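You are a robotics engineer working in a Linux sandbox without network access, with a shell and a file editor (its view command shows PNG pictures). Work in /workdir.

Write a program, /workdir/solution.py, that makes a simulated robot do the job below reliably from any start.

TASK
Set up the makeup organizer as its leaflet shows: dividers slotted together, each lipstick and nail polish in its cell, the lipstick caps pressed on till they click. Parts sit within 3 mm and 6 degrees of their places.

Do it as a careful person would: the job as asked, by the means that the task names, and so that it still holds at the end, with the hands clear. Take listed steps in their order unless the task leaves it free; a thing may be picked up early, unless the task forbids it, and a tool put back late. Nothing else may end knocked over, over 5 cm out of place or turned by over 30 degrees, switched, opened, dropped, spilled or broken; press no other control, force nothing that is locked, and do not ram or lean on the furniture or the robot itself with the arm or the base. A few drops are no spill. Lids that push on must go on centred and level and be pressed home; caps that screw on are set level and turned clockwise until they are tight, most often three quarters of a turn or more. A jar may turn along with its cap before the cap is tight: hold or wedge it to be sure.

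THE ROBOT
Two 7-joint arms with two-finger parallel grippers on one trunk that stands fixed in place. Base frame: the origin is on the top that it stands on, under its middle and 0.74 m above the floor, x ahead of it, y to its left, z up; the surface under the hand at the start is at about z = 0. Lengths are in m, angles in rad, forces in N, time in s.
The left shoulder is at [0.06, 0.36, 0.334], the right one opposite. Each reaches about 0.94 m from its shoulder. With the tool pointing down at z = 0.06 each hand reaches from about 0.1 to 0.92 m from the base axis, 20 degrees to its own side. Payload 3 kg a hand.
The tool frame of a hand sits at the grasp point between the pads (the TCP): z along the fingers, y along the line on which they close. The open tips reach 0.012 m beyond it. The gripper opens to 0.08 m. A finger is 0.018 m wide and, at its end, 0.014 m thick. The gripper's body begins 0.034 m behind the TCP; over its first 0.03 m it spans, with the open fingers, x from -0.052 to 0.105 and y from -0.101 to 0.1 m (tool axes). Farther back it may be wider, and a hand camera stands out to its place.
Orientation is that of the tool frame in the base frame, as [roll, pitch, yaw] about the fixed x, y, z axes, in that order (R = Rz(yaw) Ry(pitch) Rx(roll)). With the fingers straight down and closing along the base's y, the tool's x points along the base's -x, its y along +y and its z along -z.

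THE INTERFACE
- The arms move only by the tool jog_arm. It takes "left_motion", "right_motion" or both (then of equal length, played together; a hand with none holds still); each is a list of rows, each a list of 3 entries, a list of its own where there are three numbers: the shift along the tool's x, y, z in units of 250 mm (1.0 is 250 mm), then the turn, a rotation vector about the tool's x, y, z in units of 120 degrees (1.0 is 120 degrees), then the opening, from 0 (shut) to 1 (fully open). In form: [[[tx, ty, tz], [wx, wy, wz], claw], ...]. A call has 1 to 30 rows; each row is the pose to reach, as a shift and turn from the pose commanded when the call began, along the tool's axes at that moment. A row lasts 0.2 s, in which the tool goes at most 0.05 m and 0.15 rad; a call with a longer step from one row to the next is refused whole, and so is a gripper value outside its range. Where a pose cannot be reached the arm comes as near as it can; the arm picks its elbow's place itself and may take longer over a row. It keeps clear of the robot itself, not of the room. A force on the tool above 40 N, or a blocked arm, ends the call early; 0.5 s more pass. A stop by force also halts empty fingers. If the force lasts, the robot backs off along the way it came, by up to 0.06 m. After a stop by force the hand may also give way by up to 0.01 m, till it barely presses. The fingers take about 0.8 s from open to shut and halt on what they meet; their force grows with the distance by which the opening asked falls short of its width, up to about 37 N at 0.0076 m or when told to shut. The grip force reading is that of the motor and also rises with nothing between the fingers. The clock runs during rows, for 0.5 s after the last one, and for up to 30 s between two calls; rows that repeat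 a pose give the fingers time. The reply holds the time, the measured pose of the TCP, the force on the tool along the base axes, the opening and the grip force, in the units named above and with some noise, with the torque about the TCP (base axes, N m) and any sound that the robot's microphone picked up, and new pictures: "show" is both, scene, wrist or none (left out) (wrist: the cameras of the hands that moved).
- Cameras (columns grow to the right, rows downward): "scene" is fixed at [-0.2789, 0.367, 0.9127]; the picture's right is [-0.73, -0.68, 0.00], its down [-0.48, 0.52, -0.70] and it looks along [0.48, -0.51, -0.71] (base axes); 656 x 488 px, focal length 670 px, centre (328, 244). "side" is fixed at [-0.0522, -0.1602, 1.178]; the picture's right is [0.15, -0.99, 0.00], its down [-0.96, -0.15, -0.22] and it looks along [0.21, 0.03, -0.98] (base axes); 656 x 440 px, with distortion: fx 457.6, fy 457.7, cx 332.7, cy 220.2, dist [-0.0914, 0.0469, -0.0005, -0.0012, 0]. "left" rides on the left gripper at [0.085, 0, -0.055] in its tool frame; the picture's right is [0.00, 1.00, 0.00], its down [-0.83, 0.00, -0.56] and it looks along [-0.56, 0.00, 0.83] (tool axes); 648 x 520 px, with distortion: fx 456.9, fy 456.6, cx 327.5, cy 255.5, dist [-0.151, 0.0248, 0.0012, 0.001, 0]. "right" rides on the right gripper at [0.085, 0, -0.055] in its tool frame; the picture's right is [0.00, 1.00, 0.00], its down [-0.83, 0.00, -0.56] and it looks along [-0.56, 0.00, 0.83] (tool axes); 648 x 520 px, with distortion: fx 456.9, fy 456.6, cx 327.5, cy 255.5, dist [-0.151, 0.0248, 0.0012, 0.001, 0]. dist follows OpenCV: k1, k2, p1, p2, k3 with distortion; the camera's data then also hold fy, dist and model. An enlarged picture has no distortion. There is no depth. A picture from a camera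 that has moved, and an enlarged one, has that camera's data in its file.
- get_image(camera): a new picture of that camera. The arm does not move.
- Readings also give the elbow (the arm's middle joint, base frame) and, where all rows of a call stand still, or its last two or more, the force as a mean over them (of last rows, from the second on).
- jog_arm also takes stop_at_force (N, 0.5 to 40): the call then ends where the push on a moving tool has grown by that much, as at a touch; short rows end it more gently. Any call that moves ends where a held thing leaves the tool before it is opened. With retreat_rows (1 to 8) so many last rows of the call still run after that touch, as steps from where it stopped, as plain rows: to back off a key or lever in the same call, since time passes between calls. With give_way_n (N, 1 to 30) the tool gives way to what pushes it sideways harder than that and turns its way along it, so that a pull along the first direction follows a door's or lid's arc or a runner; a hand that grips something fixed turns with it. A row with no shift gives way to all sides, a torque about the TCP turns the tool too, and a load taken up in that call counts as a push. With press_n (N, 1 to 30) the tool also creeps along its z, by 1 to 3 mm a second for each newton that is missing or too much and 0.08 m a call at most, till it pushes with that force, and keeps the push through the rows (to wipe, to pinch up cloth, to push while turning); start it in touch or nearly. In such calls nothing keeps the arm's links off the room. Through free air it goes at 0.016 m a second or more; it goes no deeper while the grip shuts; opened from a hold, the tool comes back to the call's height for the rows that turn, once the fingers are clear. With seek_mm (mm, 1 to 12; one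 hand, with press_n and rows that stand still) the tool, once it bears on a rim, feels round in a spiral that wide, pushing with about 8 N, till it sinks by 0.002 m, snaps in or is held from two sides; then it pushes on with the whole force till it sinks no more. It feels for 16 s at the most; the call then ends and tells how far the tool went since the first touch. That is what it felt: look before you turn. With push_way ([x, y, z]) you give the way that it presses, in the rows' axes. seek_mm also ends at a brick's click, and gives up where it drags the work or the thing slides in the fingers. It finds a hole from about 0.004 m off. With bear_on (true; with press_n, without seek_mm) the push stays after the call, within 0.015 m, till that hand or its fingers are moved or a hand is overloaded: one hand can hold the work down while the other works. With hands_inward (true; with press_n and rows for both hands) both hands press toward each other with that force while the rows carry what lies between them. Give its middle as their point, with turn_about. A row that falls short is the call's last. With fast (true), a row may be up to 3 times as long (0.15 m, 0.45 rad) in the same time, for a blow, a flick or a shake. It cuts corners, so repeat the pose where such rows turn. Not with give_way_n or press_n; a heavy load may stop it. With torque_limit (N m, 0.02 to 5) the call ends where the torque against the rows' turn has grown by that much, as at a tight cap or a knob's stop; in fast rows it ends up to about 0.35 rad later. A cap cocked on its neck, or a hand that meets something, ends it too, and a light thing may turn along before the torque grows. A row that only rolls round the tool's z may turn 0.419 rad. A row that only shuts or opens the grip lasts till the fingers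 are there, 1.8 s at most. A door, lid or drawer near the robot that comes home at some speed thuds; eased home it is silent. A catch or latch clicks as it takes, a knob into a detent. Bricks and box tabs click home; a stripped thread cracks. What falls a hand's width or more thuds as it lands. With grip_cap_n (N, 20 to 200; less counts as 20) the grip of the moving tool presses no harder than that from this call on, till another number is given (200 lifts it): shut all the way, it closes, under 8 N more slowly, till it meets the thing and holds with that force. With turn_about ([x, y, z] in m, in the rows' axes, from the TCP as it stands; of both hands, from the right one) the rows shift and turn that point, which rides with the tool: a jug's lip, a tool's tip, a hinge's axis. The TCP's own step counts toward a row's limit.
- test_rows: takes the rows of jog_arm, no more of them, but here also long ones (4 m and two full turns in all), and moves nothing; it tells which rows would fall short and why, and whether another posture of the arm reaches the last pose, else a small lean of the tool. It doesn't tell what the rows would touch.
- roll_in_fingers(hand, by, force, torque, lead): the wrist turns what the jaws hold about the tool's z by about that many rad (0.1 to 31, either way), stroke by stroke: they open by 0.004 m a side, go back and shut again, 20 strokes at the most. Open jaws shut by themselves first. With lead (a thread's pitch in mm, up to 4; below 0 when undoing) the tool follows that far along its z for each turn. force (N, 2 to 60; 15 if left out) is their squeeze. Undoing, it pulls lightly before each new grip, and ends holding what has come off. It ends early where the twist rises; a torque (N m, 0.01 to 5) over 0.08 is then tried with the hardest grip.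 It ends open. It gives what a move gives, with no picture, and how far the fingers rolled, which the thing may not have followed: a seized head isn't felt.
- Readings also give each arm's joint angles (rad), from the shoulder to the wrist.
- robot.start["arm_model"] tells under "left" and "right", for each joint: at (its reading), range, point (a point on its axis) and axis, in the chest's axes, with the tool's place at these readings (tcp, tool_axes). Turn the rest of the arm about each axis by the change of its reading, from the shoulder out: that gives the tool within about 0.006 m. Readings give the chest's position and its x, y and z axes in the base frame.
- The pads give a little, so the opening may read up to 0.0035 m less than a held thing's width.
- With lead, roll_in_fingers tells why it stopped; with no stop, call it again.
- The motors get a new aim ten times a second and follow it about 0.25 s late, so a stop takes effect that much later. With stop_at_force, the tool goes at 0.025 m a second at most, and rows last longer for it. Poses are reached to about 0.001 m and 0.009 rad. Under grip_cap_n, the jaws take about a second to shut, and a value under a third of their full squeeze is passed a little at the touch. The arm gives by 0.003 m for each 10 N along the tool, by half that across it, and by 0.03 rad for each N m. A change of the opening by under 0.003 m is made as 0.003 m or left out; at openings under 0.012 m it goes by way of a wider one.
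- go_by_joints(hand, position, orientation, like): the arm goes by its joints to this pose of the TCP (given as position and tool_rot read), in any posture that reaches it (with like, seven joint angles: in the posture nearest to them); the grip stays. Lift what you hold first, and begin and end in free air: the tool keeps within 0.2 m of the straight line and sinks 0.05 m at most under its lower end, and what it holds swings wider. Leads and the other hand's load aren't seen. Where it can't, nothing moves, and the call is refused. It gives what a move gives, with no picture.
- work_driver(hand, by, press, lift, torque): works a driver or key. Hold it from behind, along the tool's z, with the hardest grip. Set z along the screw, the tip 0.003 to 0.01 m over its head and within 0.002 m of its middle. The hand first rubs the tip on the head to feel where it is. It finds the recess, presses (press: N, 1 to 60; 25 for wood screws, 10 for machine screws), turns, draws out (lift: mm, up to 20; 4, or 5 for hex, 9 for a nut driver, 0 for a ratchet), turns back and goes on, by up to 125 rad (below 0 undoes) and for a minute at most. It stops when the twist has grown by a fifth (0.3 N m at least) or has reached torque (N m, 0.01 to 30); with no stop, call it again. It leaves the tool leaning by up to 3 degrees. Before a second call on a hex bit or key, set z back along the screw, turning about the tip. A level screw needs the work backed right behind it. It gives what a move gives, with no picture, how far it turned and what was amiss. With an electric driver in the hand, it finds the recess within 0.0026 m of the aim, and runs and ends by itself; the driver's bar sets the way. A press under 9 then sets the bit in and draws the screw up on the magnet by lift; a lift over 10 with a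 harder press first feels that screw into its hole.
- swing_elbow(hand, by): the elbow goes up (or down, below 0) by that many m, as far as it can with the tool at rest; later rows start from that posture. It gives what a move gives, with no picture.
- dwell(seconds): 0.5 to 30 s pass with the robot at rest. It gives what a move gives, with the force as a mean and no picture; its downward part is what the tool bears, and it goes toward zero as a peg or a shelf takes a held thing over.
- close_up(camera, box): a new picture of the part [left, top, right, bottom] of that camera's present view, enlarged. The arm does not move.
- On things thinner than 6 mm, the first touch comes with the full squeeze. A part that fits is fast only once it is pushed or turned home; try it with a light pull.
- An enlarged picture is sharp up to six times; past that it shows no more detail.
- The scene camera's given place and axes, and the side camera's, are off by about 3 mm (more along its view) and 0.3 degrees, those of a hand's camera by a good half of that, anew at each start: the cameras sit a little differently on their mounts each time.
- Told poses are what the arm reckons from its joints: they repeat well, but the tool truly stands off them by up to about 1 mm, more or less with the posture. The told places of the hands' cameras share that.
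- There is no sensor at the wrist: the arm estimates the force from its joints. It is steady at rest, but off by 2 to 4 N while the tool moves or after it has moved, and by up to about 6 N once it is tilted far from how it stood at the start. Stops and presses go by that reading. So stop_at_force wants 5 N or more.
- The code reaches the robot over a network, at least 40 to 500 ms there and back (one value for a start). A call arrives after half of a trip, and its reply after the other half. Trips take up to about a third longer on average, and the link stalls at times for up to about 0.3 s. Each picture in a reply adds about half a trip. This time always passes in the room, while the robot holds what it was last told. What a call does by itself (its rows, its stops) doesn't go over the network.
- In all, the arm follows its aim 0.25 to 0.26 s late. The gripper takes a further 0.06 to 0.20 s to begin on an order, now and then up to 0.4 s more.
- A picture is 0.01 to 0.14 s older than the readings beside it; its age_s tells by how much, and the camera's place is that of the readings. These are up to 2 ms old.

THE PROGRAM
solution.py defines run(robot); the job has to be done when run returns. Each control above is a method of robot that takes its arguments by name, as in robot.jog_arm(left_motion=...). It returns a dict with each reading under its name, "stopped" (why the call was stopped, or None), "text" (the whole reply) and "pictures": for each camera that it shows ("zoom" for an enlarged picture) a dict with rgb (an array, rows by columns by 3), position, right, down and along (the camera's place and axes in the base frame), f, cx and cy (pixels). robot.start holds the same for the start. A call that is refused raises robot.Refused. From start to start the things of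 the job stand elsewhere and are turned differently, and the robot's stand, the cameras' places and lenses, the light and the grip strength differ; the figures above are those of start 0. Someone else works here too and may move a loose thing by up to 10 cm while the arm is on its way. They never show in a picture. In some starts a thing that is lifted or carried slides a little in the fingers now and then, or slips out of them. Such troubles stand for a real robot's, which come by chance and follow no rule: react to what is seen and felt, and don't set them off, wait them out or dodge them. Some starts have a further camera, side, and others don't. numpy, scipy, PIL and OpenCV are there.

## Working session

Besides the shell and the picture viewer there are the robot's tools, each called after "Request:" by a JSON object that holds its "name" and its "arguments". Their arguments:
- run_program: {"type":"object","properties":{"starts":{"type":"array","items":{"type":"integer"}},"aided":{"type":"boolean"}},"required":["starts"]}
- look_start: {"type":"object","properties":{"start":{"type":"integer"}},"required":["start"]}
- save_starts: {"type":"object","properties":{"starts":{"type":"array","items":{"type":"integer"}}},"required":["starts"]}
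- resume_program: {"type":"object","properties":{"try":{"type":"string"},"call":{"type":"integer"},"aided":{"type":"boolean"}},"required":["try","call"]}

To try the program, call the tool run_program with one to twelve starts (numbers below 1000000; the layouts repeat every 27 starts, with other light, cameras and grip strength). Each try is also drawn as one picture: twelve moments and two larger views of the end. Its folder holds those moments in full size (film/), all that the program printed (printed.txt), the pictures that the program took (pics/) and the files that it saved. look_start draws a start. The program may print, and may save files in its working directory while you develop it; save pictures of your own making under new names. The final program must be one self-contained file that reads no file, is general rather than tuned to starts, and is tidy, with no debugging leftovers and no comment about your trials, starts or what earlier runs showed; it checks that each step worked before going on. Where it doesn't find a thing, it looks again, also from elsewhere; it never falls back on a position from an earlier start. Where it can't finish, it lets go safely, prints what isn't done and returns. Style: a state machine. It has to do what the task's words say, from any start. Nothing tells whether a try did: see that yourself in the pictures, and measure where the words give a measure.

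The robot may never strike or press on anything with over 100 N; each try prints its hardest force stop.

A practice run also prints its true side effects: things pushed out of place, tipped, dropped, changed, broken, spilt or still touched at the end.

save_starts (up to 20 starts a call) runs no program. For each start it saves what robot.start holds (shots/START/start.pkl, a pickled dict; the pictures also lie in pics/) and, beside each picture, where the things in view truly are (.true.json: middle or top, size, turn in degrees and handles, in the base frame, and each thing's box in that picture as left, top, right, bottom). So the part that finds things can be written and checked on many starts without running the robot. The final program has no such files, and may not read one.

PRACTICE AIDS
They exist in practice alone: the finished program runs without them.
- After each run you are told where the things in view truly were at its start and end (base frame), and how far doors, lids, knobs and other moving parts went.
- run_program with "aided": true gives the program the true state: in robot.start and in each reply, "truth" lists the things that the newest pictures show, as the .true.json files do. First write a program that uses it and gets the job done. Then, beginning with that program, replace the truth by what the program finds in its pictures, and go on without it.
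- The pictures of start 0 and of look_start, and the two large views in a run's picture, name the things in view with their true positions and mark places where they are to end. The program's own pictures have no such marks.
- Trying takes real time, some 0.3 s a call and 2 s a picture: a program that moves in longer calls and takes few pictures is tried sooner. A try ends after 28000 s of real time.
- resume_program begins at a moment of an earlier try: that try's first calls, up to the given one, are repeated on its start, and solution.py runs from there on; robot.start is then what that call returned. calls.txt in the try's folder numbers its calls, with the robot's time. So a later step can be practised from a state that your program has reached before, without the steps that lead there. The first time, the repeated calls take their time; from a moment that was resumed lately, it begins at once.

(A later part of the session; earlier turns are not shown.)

```bash
cd /workdir/dev; wc -l src/*.py dbg.py; cat src/a_geom.py src/b_arm.py src/c_drive.py
```

```text
   110 src/a_geom.py
   381 src/b_arm.py
   129 src/c_drive.py
   283 src/d_things.py
   307 src/e_see.py
   238 src/f_find.py
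   284 src/g_plan.py
   461 src/h_job.py
   121 dbg.py
  2314 total
"""Set up the makeup organizer: dividers, lipsticks, caps, nail polishes.

Lengths are in metres and angles in radians. A pose is a 4 x 4 matrix in the base frame.
"""
import collections
import contextlib
import functools
import itertools
import math

import cv2
import numpy as np
from scipy.spatial.transform import Rotation

MM = 0.001
DEG = math.pi / 180
X, Y, Z = 0, 1, 2
CIRCLE = np.radians(np.arange(0, 360, 15))


class Setback(Exception):
    """A step did not work; the job looks again and decides anew."""


# ---------------------------------------------------------------- geometry

def rot(axis, angle):
    """Rotation matrices about a coordinate axis, for one angle or an array of them."""
    angle = np.asarray(angle, float)
    cos, sin = np.cos(angle), np.sin(angle)
    i, j = (axis + 1) % 3, (axis + 2) % 3
    matrix = np.zeros(angle.shape + (3, 3))
    matrix[..., axis, axis] = 1
    matrix[..., i, i] = matrix[..., j, j] = cos
    matrix[..., j, i], matrix[..., i, j] = sin, -sin
    return matrix


def make_pose(position=(0, 0, 0), rotation=np.eye(3)):
    pose = np.eye(4)
    pose[:3, :3], pose[:3, 3] = rotation, position
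    return pose


def shift(x=0.0, y=0.0, z=0.0):
    return make_pose((x, y, z))


def turn(axis, angle):
    return make_pose(rotation=rot(axis, angle))


def inverse(pose):
    return make_pose(-pose[:3, :3].T @ pose[:3, 3], pose[:3, :3].T)


def apply(pose, points):
    return np.asarray(points, float) @ pose[:3, :3].T + pose[:3, 3]


def twist_pose(twist):
    """The pose for a shift and a rotation vector, given as six numbers."""
    return make_pose(twist[:3], Rotation.from_rotvec(twist[3:]).as_matrix())


def twist_between(start, end):
    """The shift and rotation vector from one pose to another, in the axes of the first."""
    step = inverse(start) @ end
    return np.concatenate([step[:3, 3], Rotation.from_matrix(step[:3, :3]).as_rotvec()])


def adjoint(pose):
    """The matrix that takes a small twist from a pose's own axes to those in which the pose is given."""
    rotation = pose[:3, :3]
    return np.block([[rotation, np.cross(pose[:3, 3], rotation.T).T], [np.zeros((3, 3)), rotation]])


def above(pose, height):
    return shift(z=height) @ pose


def line_between(start, end, step=0.02):
    """Poses along a straight move, without its start."""
    twist = twist_between(start, end)
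    count = max(1, math.ceil(max(norm(twist[:3]), 0.1 * norm(twist[3:])) / step))
    return [start @ twist_pose(twist * k / count) for k in range(1, count + 1)]


def norm(vector):
    return np.linalg.norm(vector, axis=-1)


def unit(vector):
    vector = np.asarray(vector, float)
    return vector / np.maximum(norm(vector), 1e-12)[..., None]


def wrap(angle, period=2 * math.pi):
    return (angle + period / 2) % period - period / 2


def heading(vector):
    return math.atan2(vector[Y], vector[X])


def flat_distance(pose, other):
    return norm(pose[:2, 3] - other[:2, 3])


TOOL_DOWN = turn(Y, math.pi)


# ---------------------------------------------------------------- the arms and what they may hit

UPPER_ARM = np.array([0.0825, 0, 0.316])
FOREARM = np.array([-0.0825, 0, 0.384])
WRIST_TO_TOOL = np.array([-0.088, 0, 0.207])
PARKED = np.array([-0.8, -0.3, 0.0, 2.35, 0.0, 1.09, -0.3])
READY = np.array([0.2, -0.35, 0.0, 2.4, 0.0, 1.09, 0.0])

# Balls that cover the right arm: link, centre in that link's frame, radius. The left arm mirrors it.
BALLS = np.array([
    (0, 0, 0, -0.30, 0.075), (0, -0.07, 0, -0.29, 0.08), (0, 0, 0, -0.24, 0.068), (0, 0, 0, -0.18, 0.06),
    (0, 0, 0, -0.12, 0.06), (1, 0, -0.08, 0, 0.06), (1, 0, -0.03, 0, 0.062), (1, 0, -0.025, -0.07, 0.06),
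    (2, 0, 0.03, 0, 0.062), (2, 0, 0.08, 0, 0.06), (2, 0, 0.025, 0.07, 0.06), (2, 0, 0, 0.12, 0.06),
    (2, 0, 0, 0.17, 0.06), (3, 0, 0, 0.216, 0.06), (3, 0.03, 0.015, 0.265, 0.055),
    (3, 0.0825, 0.06, 0.316, 0.055), (3, 0.0825, 0.02, 0.316, 0.055), (4, 0, -0.02, 0, 0.055),
    (4, 0, -0.06, 0, 0.055), (4, -0.06, -0.01, 0.05, 0.055), (4, -0.0825, 0, 0.1, 0.06),
    (5, 0, 0, -0.22, 0.06), (5, 0, 0.04, -0.175, 0.05), (5, 0, 0.078, -0.125, 0.036),
    (5, 0, 0.088, -0.07, 0.036), (5, 0, 0.075, 0, 0.055), (6, 0, 0, 0, 0.052), (6, -0.085, 0, 0.01, 0.048),
    (6, -0.085, 0, -0.035, 0.05), (7, 0, 0, -0.135, 0.048), (7, 0, 0.075, -0.088, 0.03),
    (7, 0, -0.075, -0.088, 0.03), (7, 0, 0, -0.08, 0.035), (7, 0, 0.078, -0.058, 0.027),
    (7, 0, -0.078, -0.058, 0.027), (7, 0.087, 0, -0.058, 0.025)])
BALL_LINK, BALL_CENTRE, BALL_RADIUS = BALLS[:, 0].astype(int), BALLS[:, 1:4], BALLS[:, 4]
OWN_PAIRS = np.array([(i, j) for i, j in itertools.combinations(range(len(BALLS)), 2)
                      if (BALL_LINK[i] <= 1 and BALL_LINK[j] >= 5) or (BALL_LINK[i] <= 3 and BALL_LINK[j] >= 6)
                      or (BALL_LINK[i] == 5 and BALL_CENTRE[i, Z] < -0.1 and BALL_CENTRE[j, Z] > -0.1
                          and BALL_LINK[j] == 7)])
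TRUNK = np.array([(0.015 - 0.225 * z, 0, z, 0.025) for z in np.arange(0.1, 0.76, 0.03)]
                 + [(x, 0, 0.08, 0.032) for x in (-0.09, -0.05, -0.01, 0.035)] + [(0, 0, 0.025, 0.05)]
                 + [(-0.14, y, 0.82, 0.07) for y in (-0.05, 0, 0.05)])
WORK_LOW, WORK_HIGH = np.array([-0.45, -0.85]), np.array([0.69, 0.9])
ABOVE_THINGS, ABOVE_LEAFLET = 0.07, 0.27
ARM_MARGIN = 0.012
FOOT_BERTH = 0.038
HAND_MARGIN = 0.022
JOINT_WEIGHTS = np.array([1, 1, 1, 1, 0.6, 0.6, 0.3])
FULL_OPENING = 0.08


def hand_boxes(opening):
    """The lowest and highest corners of boxes that cover a hand, in its tool frame."""
    half = opening / 2
    return np.array([
        [(-0.032, -0.102, -0.125), (0.032, 0.102, -0.034)],
        [(-0.045, -0.045, -0.21), (0.045, 0.045, -0.1)],
        [(-0.052, -0.05, -0.1), (-0.03, 0.05, -0.043)],
        [(0.03, -0.018, -0.09), (0.09, 0.018, -0.046)],
        [(0.09, -0.018, -0.09), (0.104, 0.018, -0.055)],
        [(-0.009, half, -0.008), (0.009, half + 0.0145, 0.012)],
        [(-0.009, -half - 0.0145, -0.008), (0.009, -half, 0.012)],
        [(-0.0105, half, -0.034), (0.0105, half + 0.026, -0.008)],
        [(-0.0105, -half - 0.026, -0.034), (0.0105, -half, -0.008)]])


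def box_corners(boxes):
    picks = np.array(list(itertools.product((0, 1), repeat=3)))
    return boxes[:, picks, np.arange(3)].reshape(-1, 3)


def box_gap(boxes, pose, balls):
    """The least distance between boxes that ride on a pose and balls (x, y, z, radius)."""
    local = (balls[:, :3] - pose[:3, 3]) @ pose[:3, :3]
    near = ((local > boxes[:, 0].min(0) - 0.04 - balls[:, 3:]) & (local < boxes[:, 1].max(0) + 0.04 + balls[:, 3:])).all(1)
    if not near.any():
        return 0.04
    local = local[near, None]
    beyond = np.maximum(boxes[:, 0] - local, local - boxes[:, 1])
    distance = norm(np.maximum(beyond, 0)) + np.minimum(beyond.max(-1), 0)
    return min(0.04, (distance - balls[near, 3:]).min())


class Arm:
    """One arm's kinematics, and what it was last told."""

    def __init__(self, name, start):
        model = start["arm_model"][name]
        self.name = name
        self.shoulder = np.array(start["chest position"]) + model["point"][0]
        self.mirror = np.array([1.0, np.sign(model["axis"][0][Z]), 1.0])
        self.limits = np.array(model["range"])
        self.joints = self.pose = self.aim = self.force = self.gap = None
        self.opening = FULL_OPENING
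        self.load = self.held_gap = None
        self.mount_error = np.eye(4)
        self.calibrated = False
        self.mat_tint = None

    def read(self, reply):
        name = self.name
        self.joints = np.array(reply[name + "_joint angles"])
        self.pose = make_pose(reply[name + "_position"],
                              Rotation.from_euler("xyz", reply[name + "_tool_rot"]).as_matrix())
        self.force = np.array(reply[name + "_ft_force"])
        self.gap = reply[name + "_finger_gap"]

    @staticmethod
    def chain(joints):
        """Origins and axes of the links of a right arm, about its shoulder."""
        axes = [np.broadcast_to(np.eye(3), joints.shape[:-1] + (3, 3))]
        for k in range(7):
            axes.append(axes[-1] @ rot(Y if k % 2 else Z, joints[..., k]))
        elbow = axes[3] @ UPPER_ARM
        wrist = elbow + axes[4] @ FOREARM
        return [0 * elbow] * 4 + [elbow, wrist, wrist, wrist + axes[6] @ WRIST_TO_TOOL], axes

    def to_chain(self, pose):
        return (pose[:3, 3] - self.shoulder) * self.mirror, pose[:3, :3] * np.outer(self.mirror, self.mirror)

    def tool_at(self, joints):
        origins, axes = self.chain(joints)
        poses = np.tile(np.eye(4), joints.shape[:-1] + (1, 1))
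        poses[..., :3, :3] = axes[7] * np.outer(self.mirror, self.mirror)
        poses[..., :3, 3] = origins[7] * self.mirror + self.shoulder
        return poses

    def ball_centres(self, joints):
        origins, axes = self.chain(joints)
        origins, axes = np.stack(origins, -2)[..., BALL_LINK, :], np.stack(axes, -3)[..., BALL_LINK, :, :]
        return (origins + (axes @ BALL_CENTRE[:, :, None])[..., 0]) * self.mirror + self.shoulder

    def balls(self, joints=None):
        return np.column_stack([self.ball_centres(self.joints if joints is None else joints), BALL_RADIUS])

    def joint_room(self, joints):
        return np.minimum(joints - self.limits[:, 0], self.limits[:, 1] - joints).min(-1)

    def postures(self, pose):
        """The joint angles that reach a pose, for a sweep of the last joint."""
        position, rotation = self.to_chain(pose)
        q7 = np.arange(self.limits[6, 0], self.limits[6, 1], 0.04)
        hand = rotation @ rot(Z, -q7)
        wrist = position - hand @ WRIST_TO_TOOL
        upper, fore = norm(UPPER_ARM), norm(FOREARM)
        bend = (norm(wrist) ** 2 - upper ** 2 - fore ** 2) / (2 * upper * fore)
        q4 = (np.arccos(np.clip(bend, -1, 1)) + math.atan2(UPPER_ARM[X], UPPER_ARM[Z])
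              - math.atan2(FOREARM[X], FOREARM[Z]))
        in_forearm = rot(Y, -q4) @ UPPER_ARM + FOREARM
        in_hand = np.einsum("nji,nj->ni", hand, wrist)
        sine = -in_hand[:, Y] / in_forearm[:, X]
        valid = (abs(bend) < 1) & (abs(sine) < 1)
        hand, q4, q7, in_forearm, in_hand, sine = (a[valid] for a in (hand, q4, q7, in_forearm, in_hand, sine))
        found = []
        for q5 in (np.arcsin(sine), wrap(math.pi - np.arcsin(sine))):
            q6 = wrap(np.arctan2(in_forearm[:, X] * np.cos(q5), in_forearm[:, Z])
                      - np.arctan2(in_hand[:, X], in_hand[:, Z]))
            axes = hand @ rot(Y, -q6) @ rot(Z, -q5) @ rot(Y, -q4)
            q1 = np.arctan2(axes[:, Y, Z], axes[:, X, Z])
            q2 = np.arccos(np.clip(axes[:, Z, Z], -1, 1))
            q3 = np.arctan2(axes[:, Z, Y], -axes[:, Z, X])
            found.append(np.column_stack([q1, q2, q3, q4, q5, q6, q7]))
            found.append(np.column_stack([wrap(q1 + math.pi), -q2, wrap(q3 + math.pi), q4, q5, q6, q7]))
        found = np.concatenate(found)
        return found[self.joint_room(found) > 0]

    def follow(self, joints, pose):
        """The least change of these postures that brings the tool to a nearby pose, and which got there."""
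        position, rotation = self.to_chain(pose)
        for _ in range(4):
            origins, axes = self.chain(joints)
            error = np.hstack([position - origins[7],
                               Rotation.from_matrix(rotation @ axes[7].transpose(0, 2, 1)).as_rotvec()])
            lines = np.stack([axes[k + 1][..., Y if k % 2 else Z] for k in range(7)], 1)
            levers = origins[7][:, None] - np.stack(origins[1:], 1)
            jacobian = np.concatenate([np.cross(lines, levers), lines], 2)
            normal = jacobian.transpose(0, 2, 1) @ jacobian + 1e-5 * np.eye(6)
            joints = joints + (jacobian @ np.linalg.solve(normal, error[..., None]))[..., 0]
        return joints, norm(error) < 0.002

    def strain(self, joints):
        """How awkward postures are: twisted, stretched or near the end of a joint's range."""
        return (0.4 * abs(joints[..., 2]) + 0.4 * abs(joints[..., 4]) + 0.08 * abs(joints[..., 6] + 0.4)
                + 6 * np.maximum(0.25 - self.joint_room(joints), 0) + 1.5 * np.maximum(1.2 - joints[..., 3], 0)
                + 2 * np.maximum(0.35 - joints[..., 5], 0) + 1.5 * np.maximum(abs(joints[..., 0]) - 1.9, 0))

    def is_near(self, joints, distance):
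        """Whether all links are within a distance of where they are in a posture."""
        return norm(self.ball_centres(joints) - self.ball_centres(self.joints)).max() < distance


class Room:
    """Distances between the robot and everything else."""

    def __init__(self, arms, table):
        self.arms, self.table = arms, table

    def other(self, arm):
        return next(a for a in self.arms if a is not arm)

    @property
    def floor(self):
        """How low a hand may go: it stays high until the leaflet has been found."""
        return ABOVE_LEAFLET if self.table.leaflet.pose is None else 0.0

    def obstacles(self, *but):
        """The trunk, the arms' feet and the surfaces of all things that are not in a hand, as balls."""
        fixed = np.concatenate([TRUNK] + [arm.balls()[BALL_LINK == 0] for arm in self.arms]) + (0, 0, 0, 6 * MM)
        return np.concatenate([fixed] + [thing.balls() for thing in self.table.known(*but)
                                         if thing.base not in self.arms])

    def hand_gap(self, pose, opening, balls):
        """The least distance of a hand from the balls and the edge of the work space."""
        boxes = hand_boxes(opening)
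        corners = apply(pose, box_corners(boxes))
        return min(box_gap(boxes, pose, balls), (corners[:, :2] - WORK_LOW).min(), (WORK_HIGH - corners[:, :2]).min())

    def hand_height(self, pose, opening):
        return apply(pose, box_corners(hand_boxes(opening)))[:, Z].min() - self.floor

    def arm_gap(self, arm, joints, other_joints=None):
        """For each posture, the least distance of the links from the robot itself and from the room."""
        centres = arm.ball_centres(joints)
        first, second = OWN_PAIRS.T
        gaps = [norm(centres[:, first] - centres[:, second]) - BALL_RADIUS[first] - BALL_RADIUS[second]]
        feet = np.concatenate([each.balls()[BALL_LINK == 0] for each in self.arms])
        gaps.append((norm(centres[:, BALL_LINK == 7, None] - feet[:, :3]) - feet[:, 3]).min(-1)
                    - BALL_RADIUS[BALL_LINK == 7] - FOOT_BERTH)
        centres, radii = centres[:, BALL_LINK >= 2], BALL_RADIUS[BALL_LINK >= 2]
        links = BALL_LINK[BALL_LINK >= 2] < 7
        balls = np.concatenate([TRUNK, self.other(arm).balls(other_joints)])
        flat = centres.reshape(-1, 3)
        squares = (flat ** 2).sum(1)[:, None] + (balls[:, :3] ** 2).sum(1) - 2 * flat @ balls[:, :3].T
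        gaps.append((np.sqrt(np.maximum(squares, 0)) - balls[:, 3]).min(1).reshape(len(joints), -1) - radii - 0.008)
        lowest = np.maximum(ABOVE_THINGS, self.floor * (centres[:, links, X] > 0.3))
        gaps.append(centres[:, links, Z] - radii[links] - lowest)
        gaps.append(np.minimum(centres[..., :2] - WORK_LOW, WORK_HIGH - centres[..., :2]).min(-1) - radii + 0.015)
        if self.table.leaflet.pose is not None:
            gaps.append(self.table.leaflet.distance(centres[:, links]) - radii[links] - 0.005)
        return np.concatenate(gaps, 1).min(1)

    def best_posture(self, arm, poses, other_joints=PARKED, shun=()):
        """The easiest way for an arm to run straight through the poses: (cost, first joints) or None.

        The last pose is the tightest, so the search begins there and works back.
        """
        joints = arm.postures(poses[-1])
        cost = arm.strain(joints)
        order = np.argsort(cost)[arm.joint_room(joints[np.argsort(cost)]) > 0.04]
        if not len(order):
            return None
        joints, cost = joints[order], cost[order]
        gap = self.arm_gap(arm, joints, other_joints)
        keep = np.flatnonzero(gap > ARM_MARGIN)
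        keep = keep[::max(1, len(keep) // 24)]
        joints, cost, gap = joints[keep], cost[keep], gap[keep]
        for later, earlier in zip(poses[:0:-1], poses[-2::-1]):
            for pose in line_between(later, earlier, 0.04):
                if not len(joints):
                    return None
                moved, arrived = arm.follow(joints, pose)
                gap = np.minimum(gap, self.arm_gap(arm, moved, other_joints))
                keep = (arrived & (gap > ARM_MARGIN) & (arm.joint_room(moved) > 0.03)
                        & (abs(moved - joints).max(1) < 0.6))
                joints, cost, gap = moved[keep], np.maximum(cost, arm.strain(moved))[keep], gap[keep]
        cost = cost + 40 * np.maximum(0.04 - gap, 0)
        for name, bad in shun:
            if name == arm.name and len(joints):
                cost[abs(joints - bad).max(1) < 0.25] = np.inf
                cost += norm(twist_between(arm.tool_at(bad), poses[0]) * np.repeat([1, 0.1], 3)) < 0.04
        if not np.isfinite(cost).any():
            return None
        return cost.min(), joints[cost.argmin()]


class Route:
    """A search for a way through free air from where an arm is to a posture. Each attempt gives another way."""

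    def __init__(self, room, arm, goal, attempt):
        self.room, self.arm, self.attempt = room, arm, attempt
        self.balls = room.obstacles()
        self.ends = np.array([arm.joints, goal])
        poses = [arm.tool_at(joints) for joints in self.ends]
        self.end_places = np.array([pose[:3, 3] for pose in poses])
        self.end_arm_gaps = room.arm_gap(arm, self.ends)
        self.end_hand_gaps = np.array([self.hand_gap(pose) for pose in poses])

    def hand_gap(self, pose):
        load, opening = self.arm.load, max(self.arm.opening, self.arm.gap)
        gap = min(self.room.hand_gap(pose, opening, self.balls), self.room.hand_height(pose, opening) - 0.03)
        return gap if load is None else min(gap, load.gap_to(pose @ load.local, self.balls))

    def is_clear(self, start, end):
        """Whether the arm can go between two postures with all joints turning evenly.

        Only near the two ends of the route may it come as close to anything as it is there.
        """
        count = max(3, math.ceil(abs(end - start).max() / 0.04))
        joints = np.linspace(start, end, count)
        needed = (self.end_arm_gaps + 0.01 * norm(joints[:, None] - self.ends)).min(1)
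        if (self.room.arm_gap(self.arm, joints) < np.minimum(needed, ARM_MARGIN + 0.005) - 0.002).any():
            return False
        poses = self.arm.tool_at(joints)
        places = poses[:, :3, 3]
        if places[:, Z].min() < min(places[0, Z], places[-1, Z]) - 0.035:
            return False
        needed = (self.end_hand_gaps + 0.15 * norm(places[:, None] - self.end_places)).min(1)
        return all(self.hand_gap(pose) > min(least, HAND_MARGIN) - 0.002 for pose, least in zip(poses, needed))

    def raised(self, joints):
        """A posture and those that bring the hand straight up from it."""
        arm, chain = self.arm, [joints]
        for rise in (0.03, 0.05, 0.07):
            higher, arrived = arm.follow(chain[-1][None], shift(z=rise) @ arm.tool_at(chain[-1]))
            if not (arrived[0] and arm.joint_room(higher[0]) > 0.02 and self.is_clear(chain[-1], higher[0])):
                break
            chain.append(higher[0])
        return chain

    def steps(self):
        """The postures to go through, each a short way from the last, or None. A load is kept low."""
        corners = self.find()
        if corners is None:
            return None
        path, stride = [self.ends[0]], (0.9, 0.6, 1.4)[self.attempt % 3]
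        for corner in corners:
            count = math.ceil(norm((corner - path[-1]) * JOINT_WEIGHTS) / stride)
            path += list(np.linspace(path[-1], corner, count + 1)[1:])
        for k in 2 * list(range(1, len(path) - 1)) if self.arm.load and not self.attempt else ():
            path[k] = self.lowered(*path[k - 1:k + 2])
        return path[1:]

    def lowered(self, before, joints, after):
        pose = self.arm.tool_at(joints)
        excess = pose[Z, 3] - self.end_places[:, Z].min()
        for share in (1, 0.6, 0.3) if excess > 0.01 else ():
            (lower,), (arrived,) = self.arm.follow(joints[None], above(pose, -share * excess))
            if (arrived and self.arm.strain(lower) < self.arm.strain(joints) + 0.3
                    and self.is_clear(before, lower) and self.is_clear(lower, after)):
                return lower
        return joints

    def find(self):
        start, goal = self.ends
        if self.attempt > 1 and self.is_clear(start, READY) and self.is_clear(READY, goal):
            return [READY, goal]
        if self.is_clear(start, goal):
            return [goal]
        trees = [[(joints, k - 1) for k, joints in enumerate(self.raised(end))] for end in self.ends]
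        random, limits = np.random.default_rng(self.attempt), self.arm.limits
        grown = trees
        for count in range(500):
            for tree in grown:
                facing = trees[tree is trees[0]]
                nearest = self.nearest(facing, tree[-1][0])
                if self.is_clear(tree[-1][0], facing[nearest][0]):
                    path = self.branch(tree, len(tree) - 1)[::-1] + self.branch(facing, nearest)
                    return self.shorten(path if tree is trees[0] else path[::-1])
            middle = (READY, start, goal, start + (goal - start) * random.random())[count % 4]
            aim = np.clip(middle + random.normal(0, min(0.02 * count, 0.7), 7), *(limits + (0.1, -0.1)).T)
            grown = [tree for tree in trees if self.grow(tree, aim)]
        return None

    def grow(self, tree, aim):
        nearest = self.nearest(tree, aim)
        origin = tree[nearest][0]
        for reach in (1.2, 0.4):
            joints = origin + (aim - origin) * min(1, reach / max(norm(aim - origin), 1e-6))
            if self.arm.tool_at(joints)[Z, 3] > 0.15 and self.is_clear(origin, joints):
                tree.append((joints, nearest))
                return True
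        return False

    @staticmethod
    def nearest(tree, joints):
        return int(norm((np.array([node[0] for node in tree]) - joints) * JOINT_WEIGHTS).argmin())

    @staticmethod
    def branch(tree, index):
        found = []
        while index >= 0:
            joints, index = tree[index]
            found.append(joints)
        return found

    def shorten(self, path):
        kept, index = [], 0
        while index < len(path) - 1:
            index = next((k for k in range(len(path) - 1, index + 1, -1) if self.is_clear(path[index], path[k])),
                         index + 1)
            kept.append(path[index])
        return kept


# ---------------------------------------------------------------- moving and taking pictures

CAMERA_MOUNT = shift(0.085, 0, -0.055) @ turn(Y, -34.2 * DEG) @ turn(Z, 90 * DEG)
ROW_SHIFT, ROW_TURN, MOST_ROWS = 0.25, 120 * DEG, 30
FINE_PIXEL = 0.12 * MM


class Driver:
    """The robot's controls, in terms of poses."""

    def __init__(self, robot, table):
        self.robot = robot
        self.arms = [Arm(name, robot.start) for name in ("left", "right")]
        self.room = Room(self.arms, table)
        self.shunned = []
        self.reply = None
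        self.take(robot.start)
        for arm in self.arms:
            arm.aim = arm.pose

    def take(self, reply):
        self.reply = reply
        for arm in self.arms:
            arm.read(reply)
        for arm in self.arms:
            if arm.load is not None and arm.gap < 0.4 * arm.held_gap:
                dropped, arm.load, arm.aim = arm.load, None, arm.pose
                dropped.lose()
                raise Setback("the %s slipped out of the fingers" % dropped.name)

    @staticmethod
    def rows(arm, twists):
        return [[(twist[:3] / ROW_SHIFT).tolist(), (twist[3:] / ROW_TURN).tolist(), arm.opening / FULL_OPENING]
                for twist in twists]

    def jog(self, arm, goal, step=0.03, pause=0, **options):
        """Move straight to a pose, so far in each row. Tells whether the hand arrived."""
        twist = twist_between(arm.aim, goal)
        count = max(1, math.ceil(max(norm(twist[:3]) / step, norm(twist[3:]) / 0.12)))
        if count + pause > MOST_ROWS:
            return (self.jog(arm, arm.aim @ twist_pose(twist / 2), step, **options)
                    and self.jog(arm, goal, step, pause, **options))
        twists = [twist * min(k / count, 1) for k in range(1, count + pause + 1)]
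        self.take(self.robot.jog_arm(**{arm.name + "_motion": self.rows(arm, twists)}, **options))
        text = self.reply["text"]
        arrived = not self.reply["stopped"] and "out of reach" not in text
        if "on the row's line" in text:
            done = twist_between(arm.aim, arm.pose)[:3] @ twist[:3] / max(norm(twist[:3]) ** 2, 1e-12)
            arm.aim = arm.aim @ twist_pose(twist * np.clip(done, 0, 1))
        else:
            arm.aim = goal if arrived else arm.pose
        return arrived

    def feel(self, arm, goal, step, force):
        """Move slowly towards a pose till something pushes back. Tells whether the hand got there."""
        return self.jog(arm, goal, step, stop_at_force=force)

    def set_opening(self, arm, opening, **options):
        arm.opening = float(np.clip(opening, 0, FULL_OPENING))
        self.jog(arm, arm.aim, pause=2, **options)

    def travel(self, arm, joints):
        """Go through free air to a posture."""
        for attempt in range(3):
            if arm.is_near(joints, 2 * MM):
                return
            steps = Route(self.room, arm, joints, attempt).steps()
            if steps is None:
                break
            if all(self.go_by_joints(arm, step) for step in steps):
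                return
        self.shunned.append((arm.name, joints))
        raise Setback("the %s arm found no way" % arm.name)

    def go_by_joints(self, arm, joints):
        """Go to a nearby posture; where the robot will not, lead the tool the same way. Tells whether it is there."""
        pose = arm.tool_at(joints)
        try:
            self.take(self.robot.go_by_joints(
                hand=arm.name, position=pose[:3, 3].tolist(), like=joints.tolist(),
                orientation=Rotation.from_matrix(pose[:3, :3]).as_euler("xyz").tolist()))
            arrived = not self.reply["stopped"] and norm(arm.pose[:3, 3] - pose[:3, 3]) < 5 * MM
            arm.aim = pose if arrived else arm.pose
        except self.robot.Refused:
            arrived = all(self.jog(arm, between) for between in arm.tool_at(np.linspace(arm.joints, joints, 4)[1:]))
        return arrived and arm.is_near(joints, 0.06)

    def park(self, arm):
        if not arm.is_near(PARKED, 0.06):
            self.travel(arm, PARKED)

    def bring(self, arm, joints):
        """Get the other arm out of the way, then go to a posture."""
        self.park(self.room.other(arm))
        self.travel(arm, joints)

    def try_to_bring(self, arm, joints):
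        load = arm.load
        try:
            self.bring(arm, joints)
        except Setback:
            if arm.load is not load:
                raise
            return False
        return True

    def picture(self, arm):
        return self.view(arm, self.robot.get_image(camera=arm.name)["pictures"][arm.name])

    def close_up(self, view, points):
        """An enlarged picture of the part of a view, just taken, that holds these points."""
        pixels = np.clip(view.project(points), 0, view.size)
        low, high = pixels.min(0), pixels.max(0)
        share = max(((high - low + 30) / view.size).max(), FINE_PIXEL / view.pixel_size(points.mean(0)))
        half = view.size / 2 * min(share, 1)
        middle = np.clip((low + high) / 2, half, view.size - half)
        box = np.concatenate([middle - half, middle + half]).round().astype(int).tolist()
        return self.view(view.arm, self.robot.close_up(camera=view.arm.name, box=box)["pictures"]["zoom"])

    def view(self, arm, data):
        return View(data, arm, np.concatenate([TRUNK, arm.balls()[BALL_LINK <= 1], self.room.other(arm).balls()]))


def viewing_pose(point, distance, yaw, pitch):
    """The tool pose at which the hand's camera looks at a point; at 34 degrees of pitch it looks straight down."""
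    rotation = (turn(Z, yaw) @ TOOL_DOWN @ turn(Y, pitch) @ CAMERA_MOUNT)[:3, :3]
    return make_pose(point, rotation) @ shift(z=-distance) @ inverse(CAMERA_MOUNT)
```

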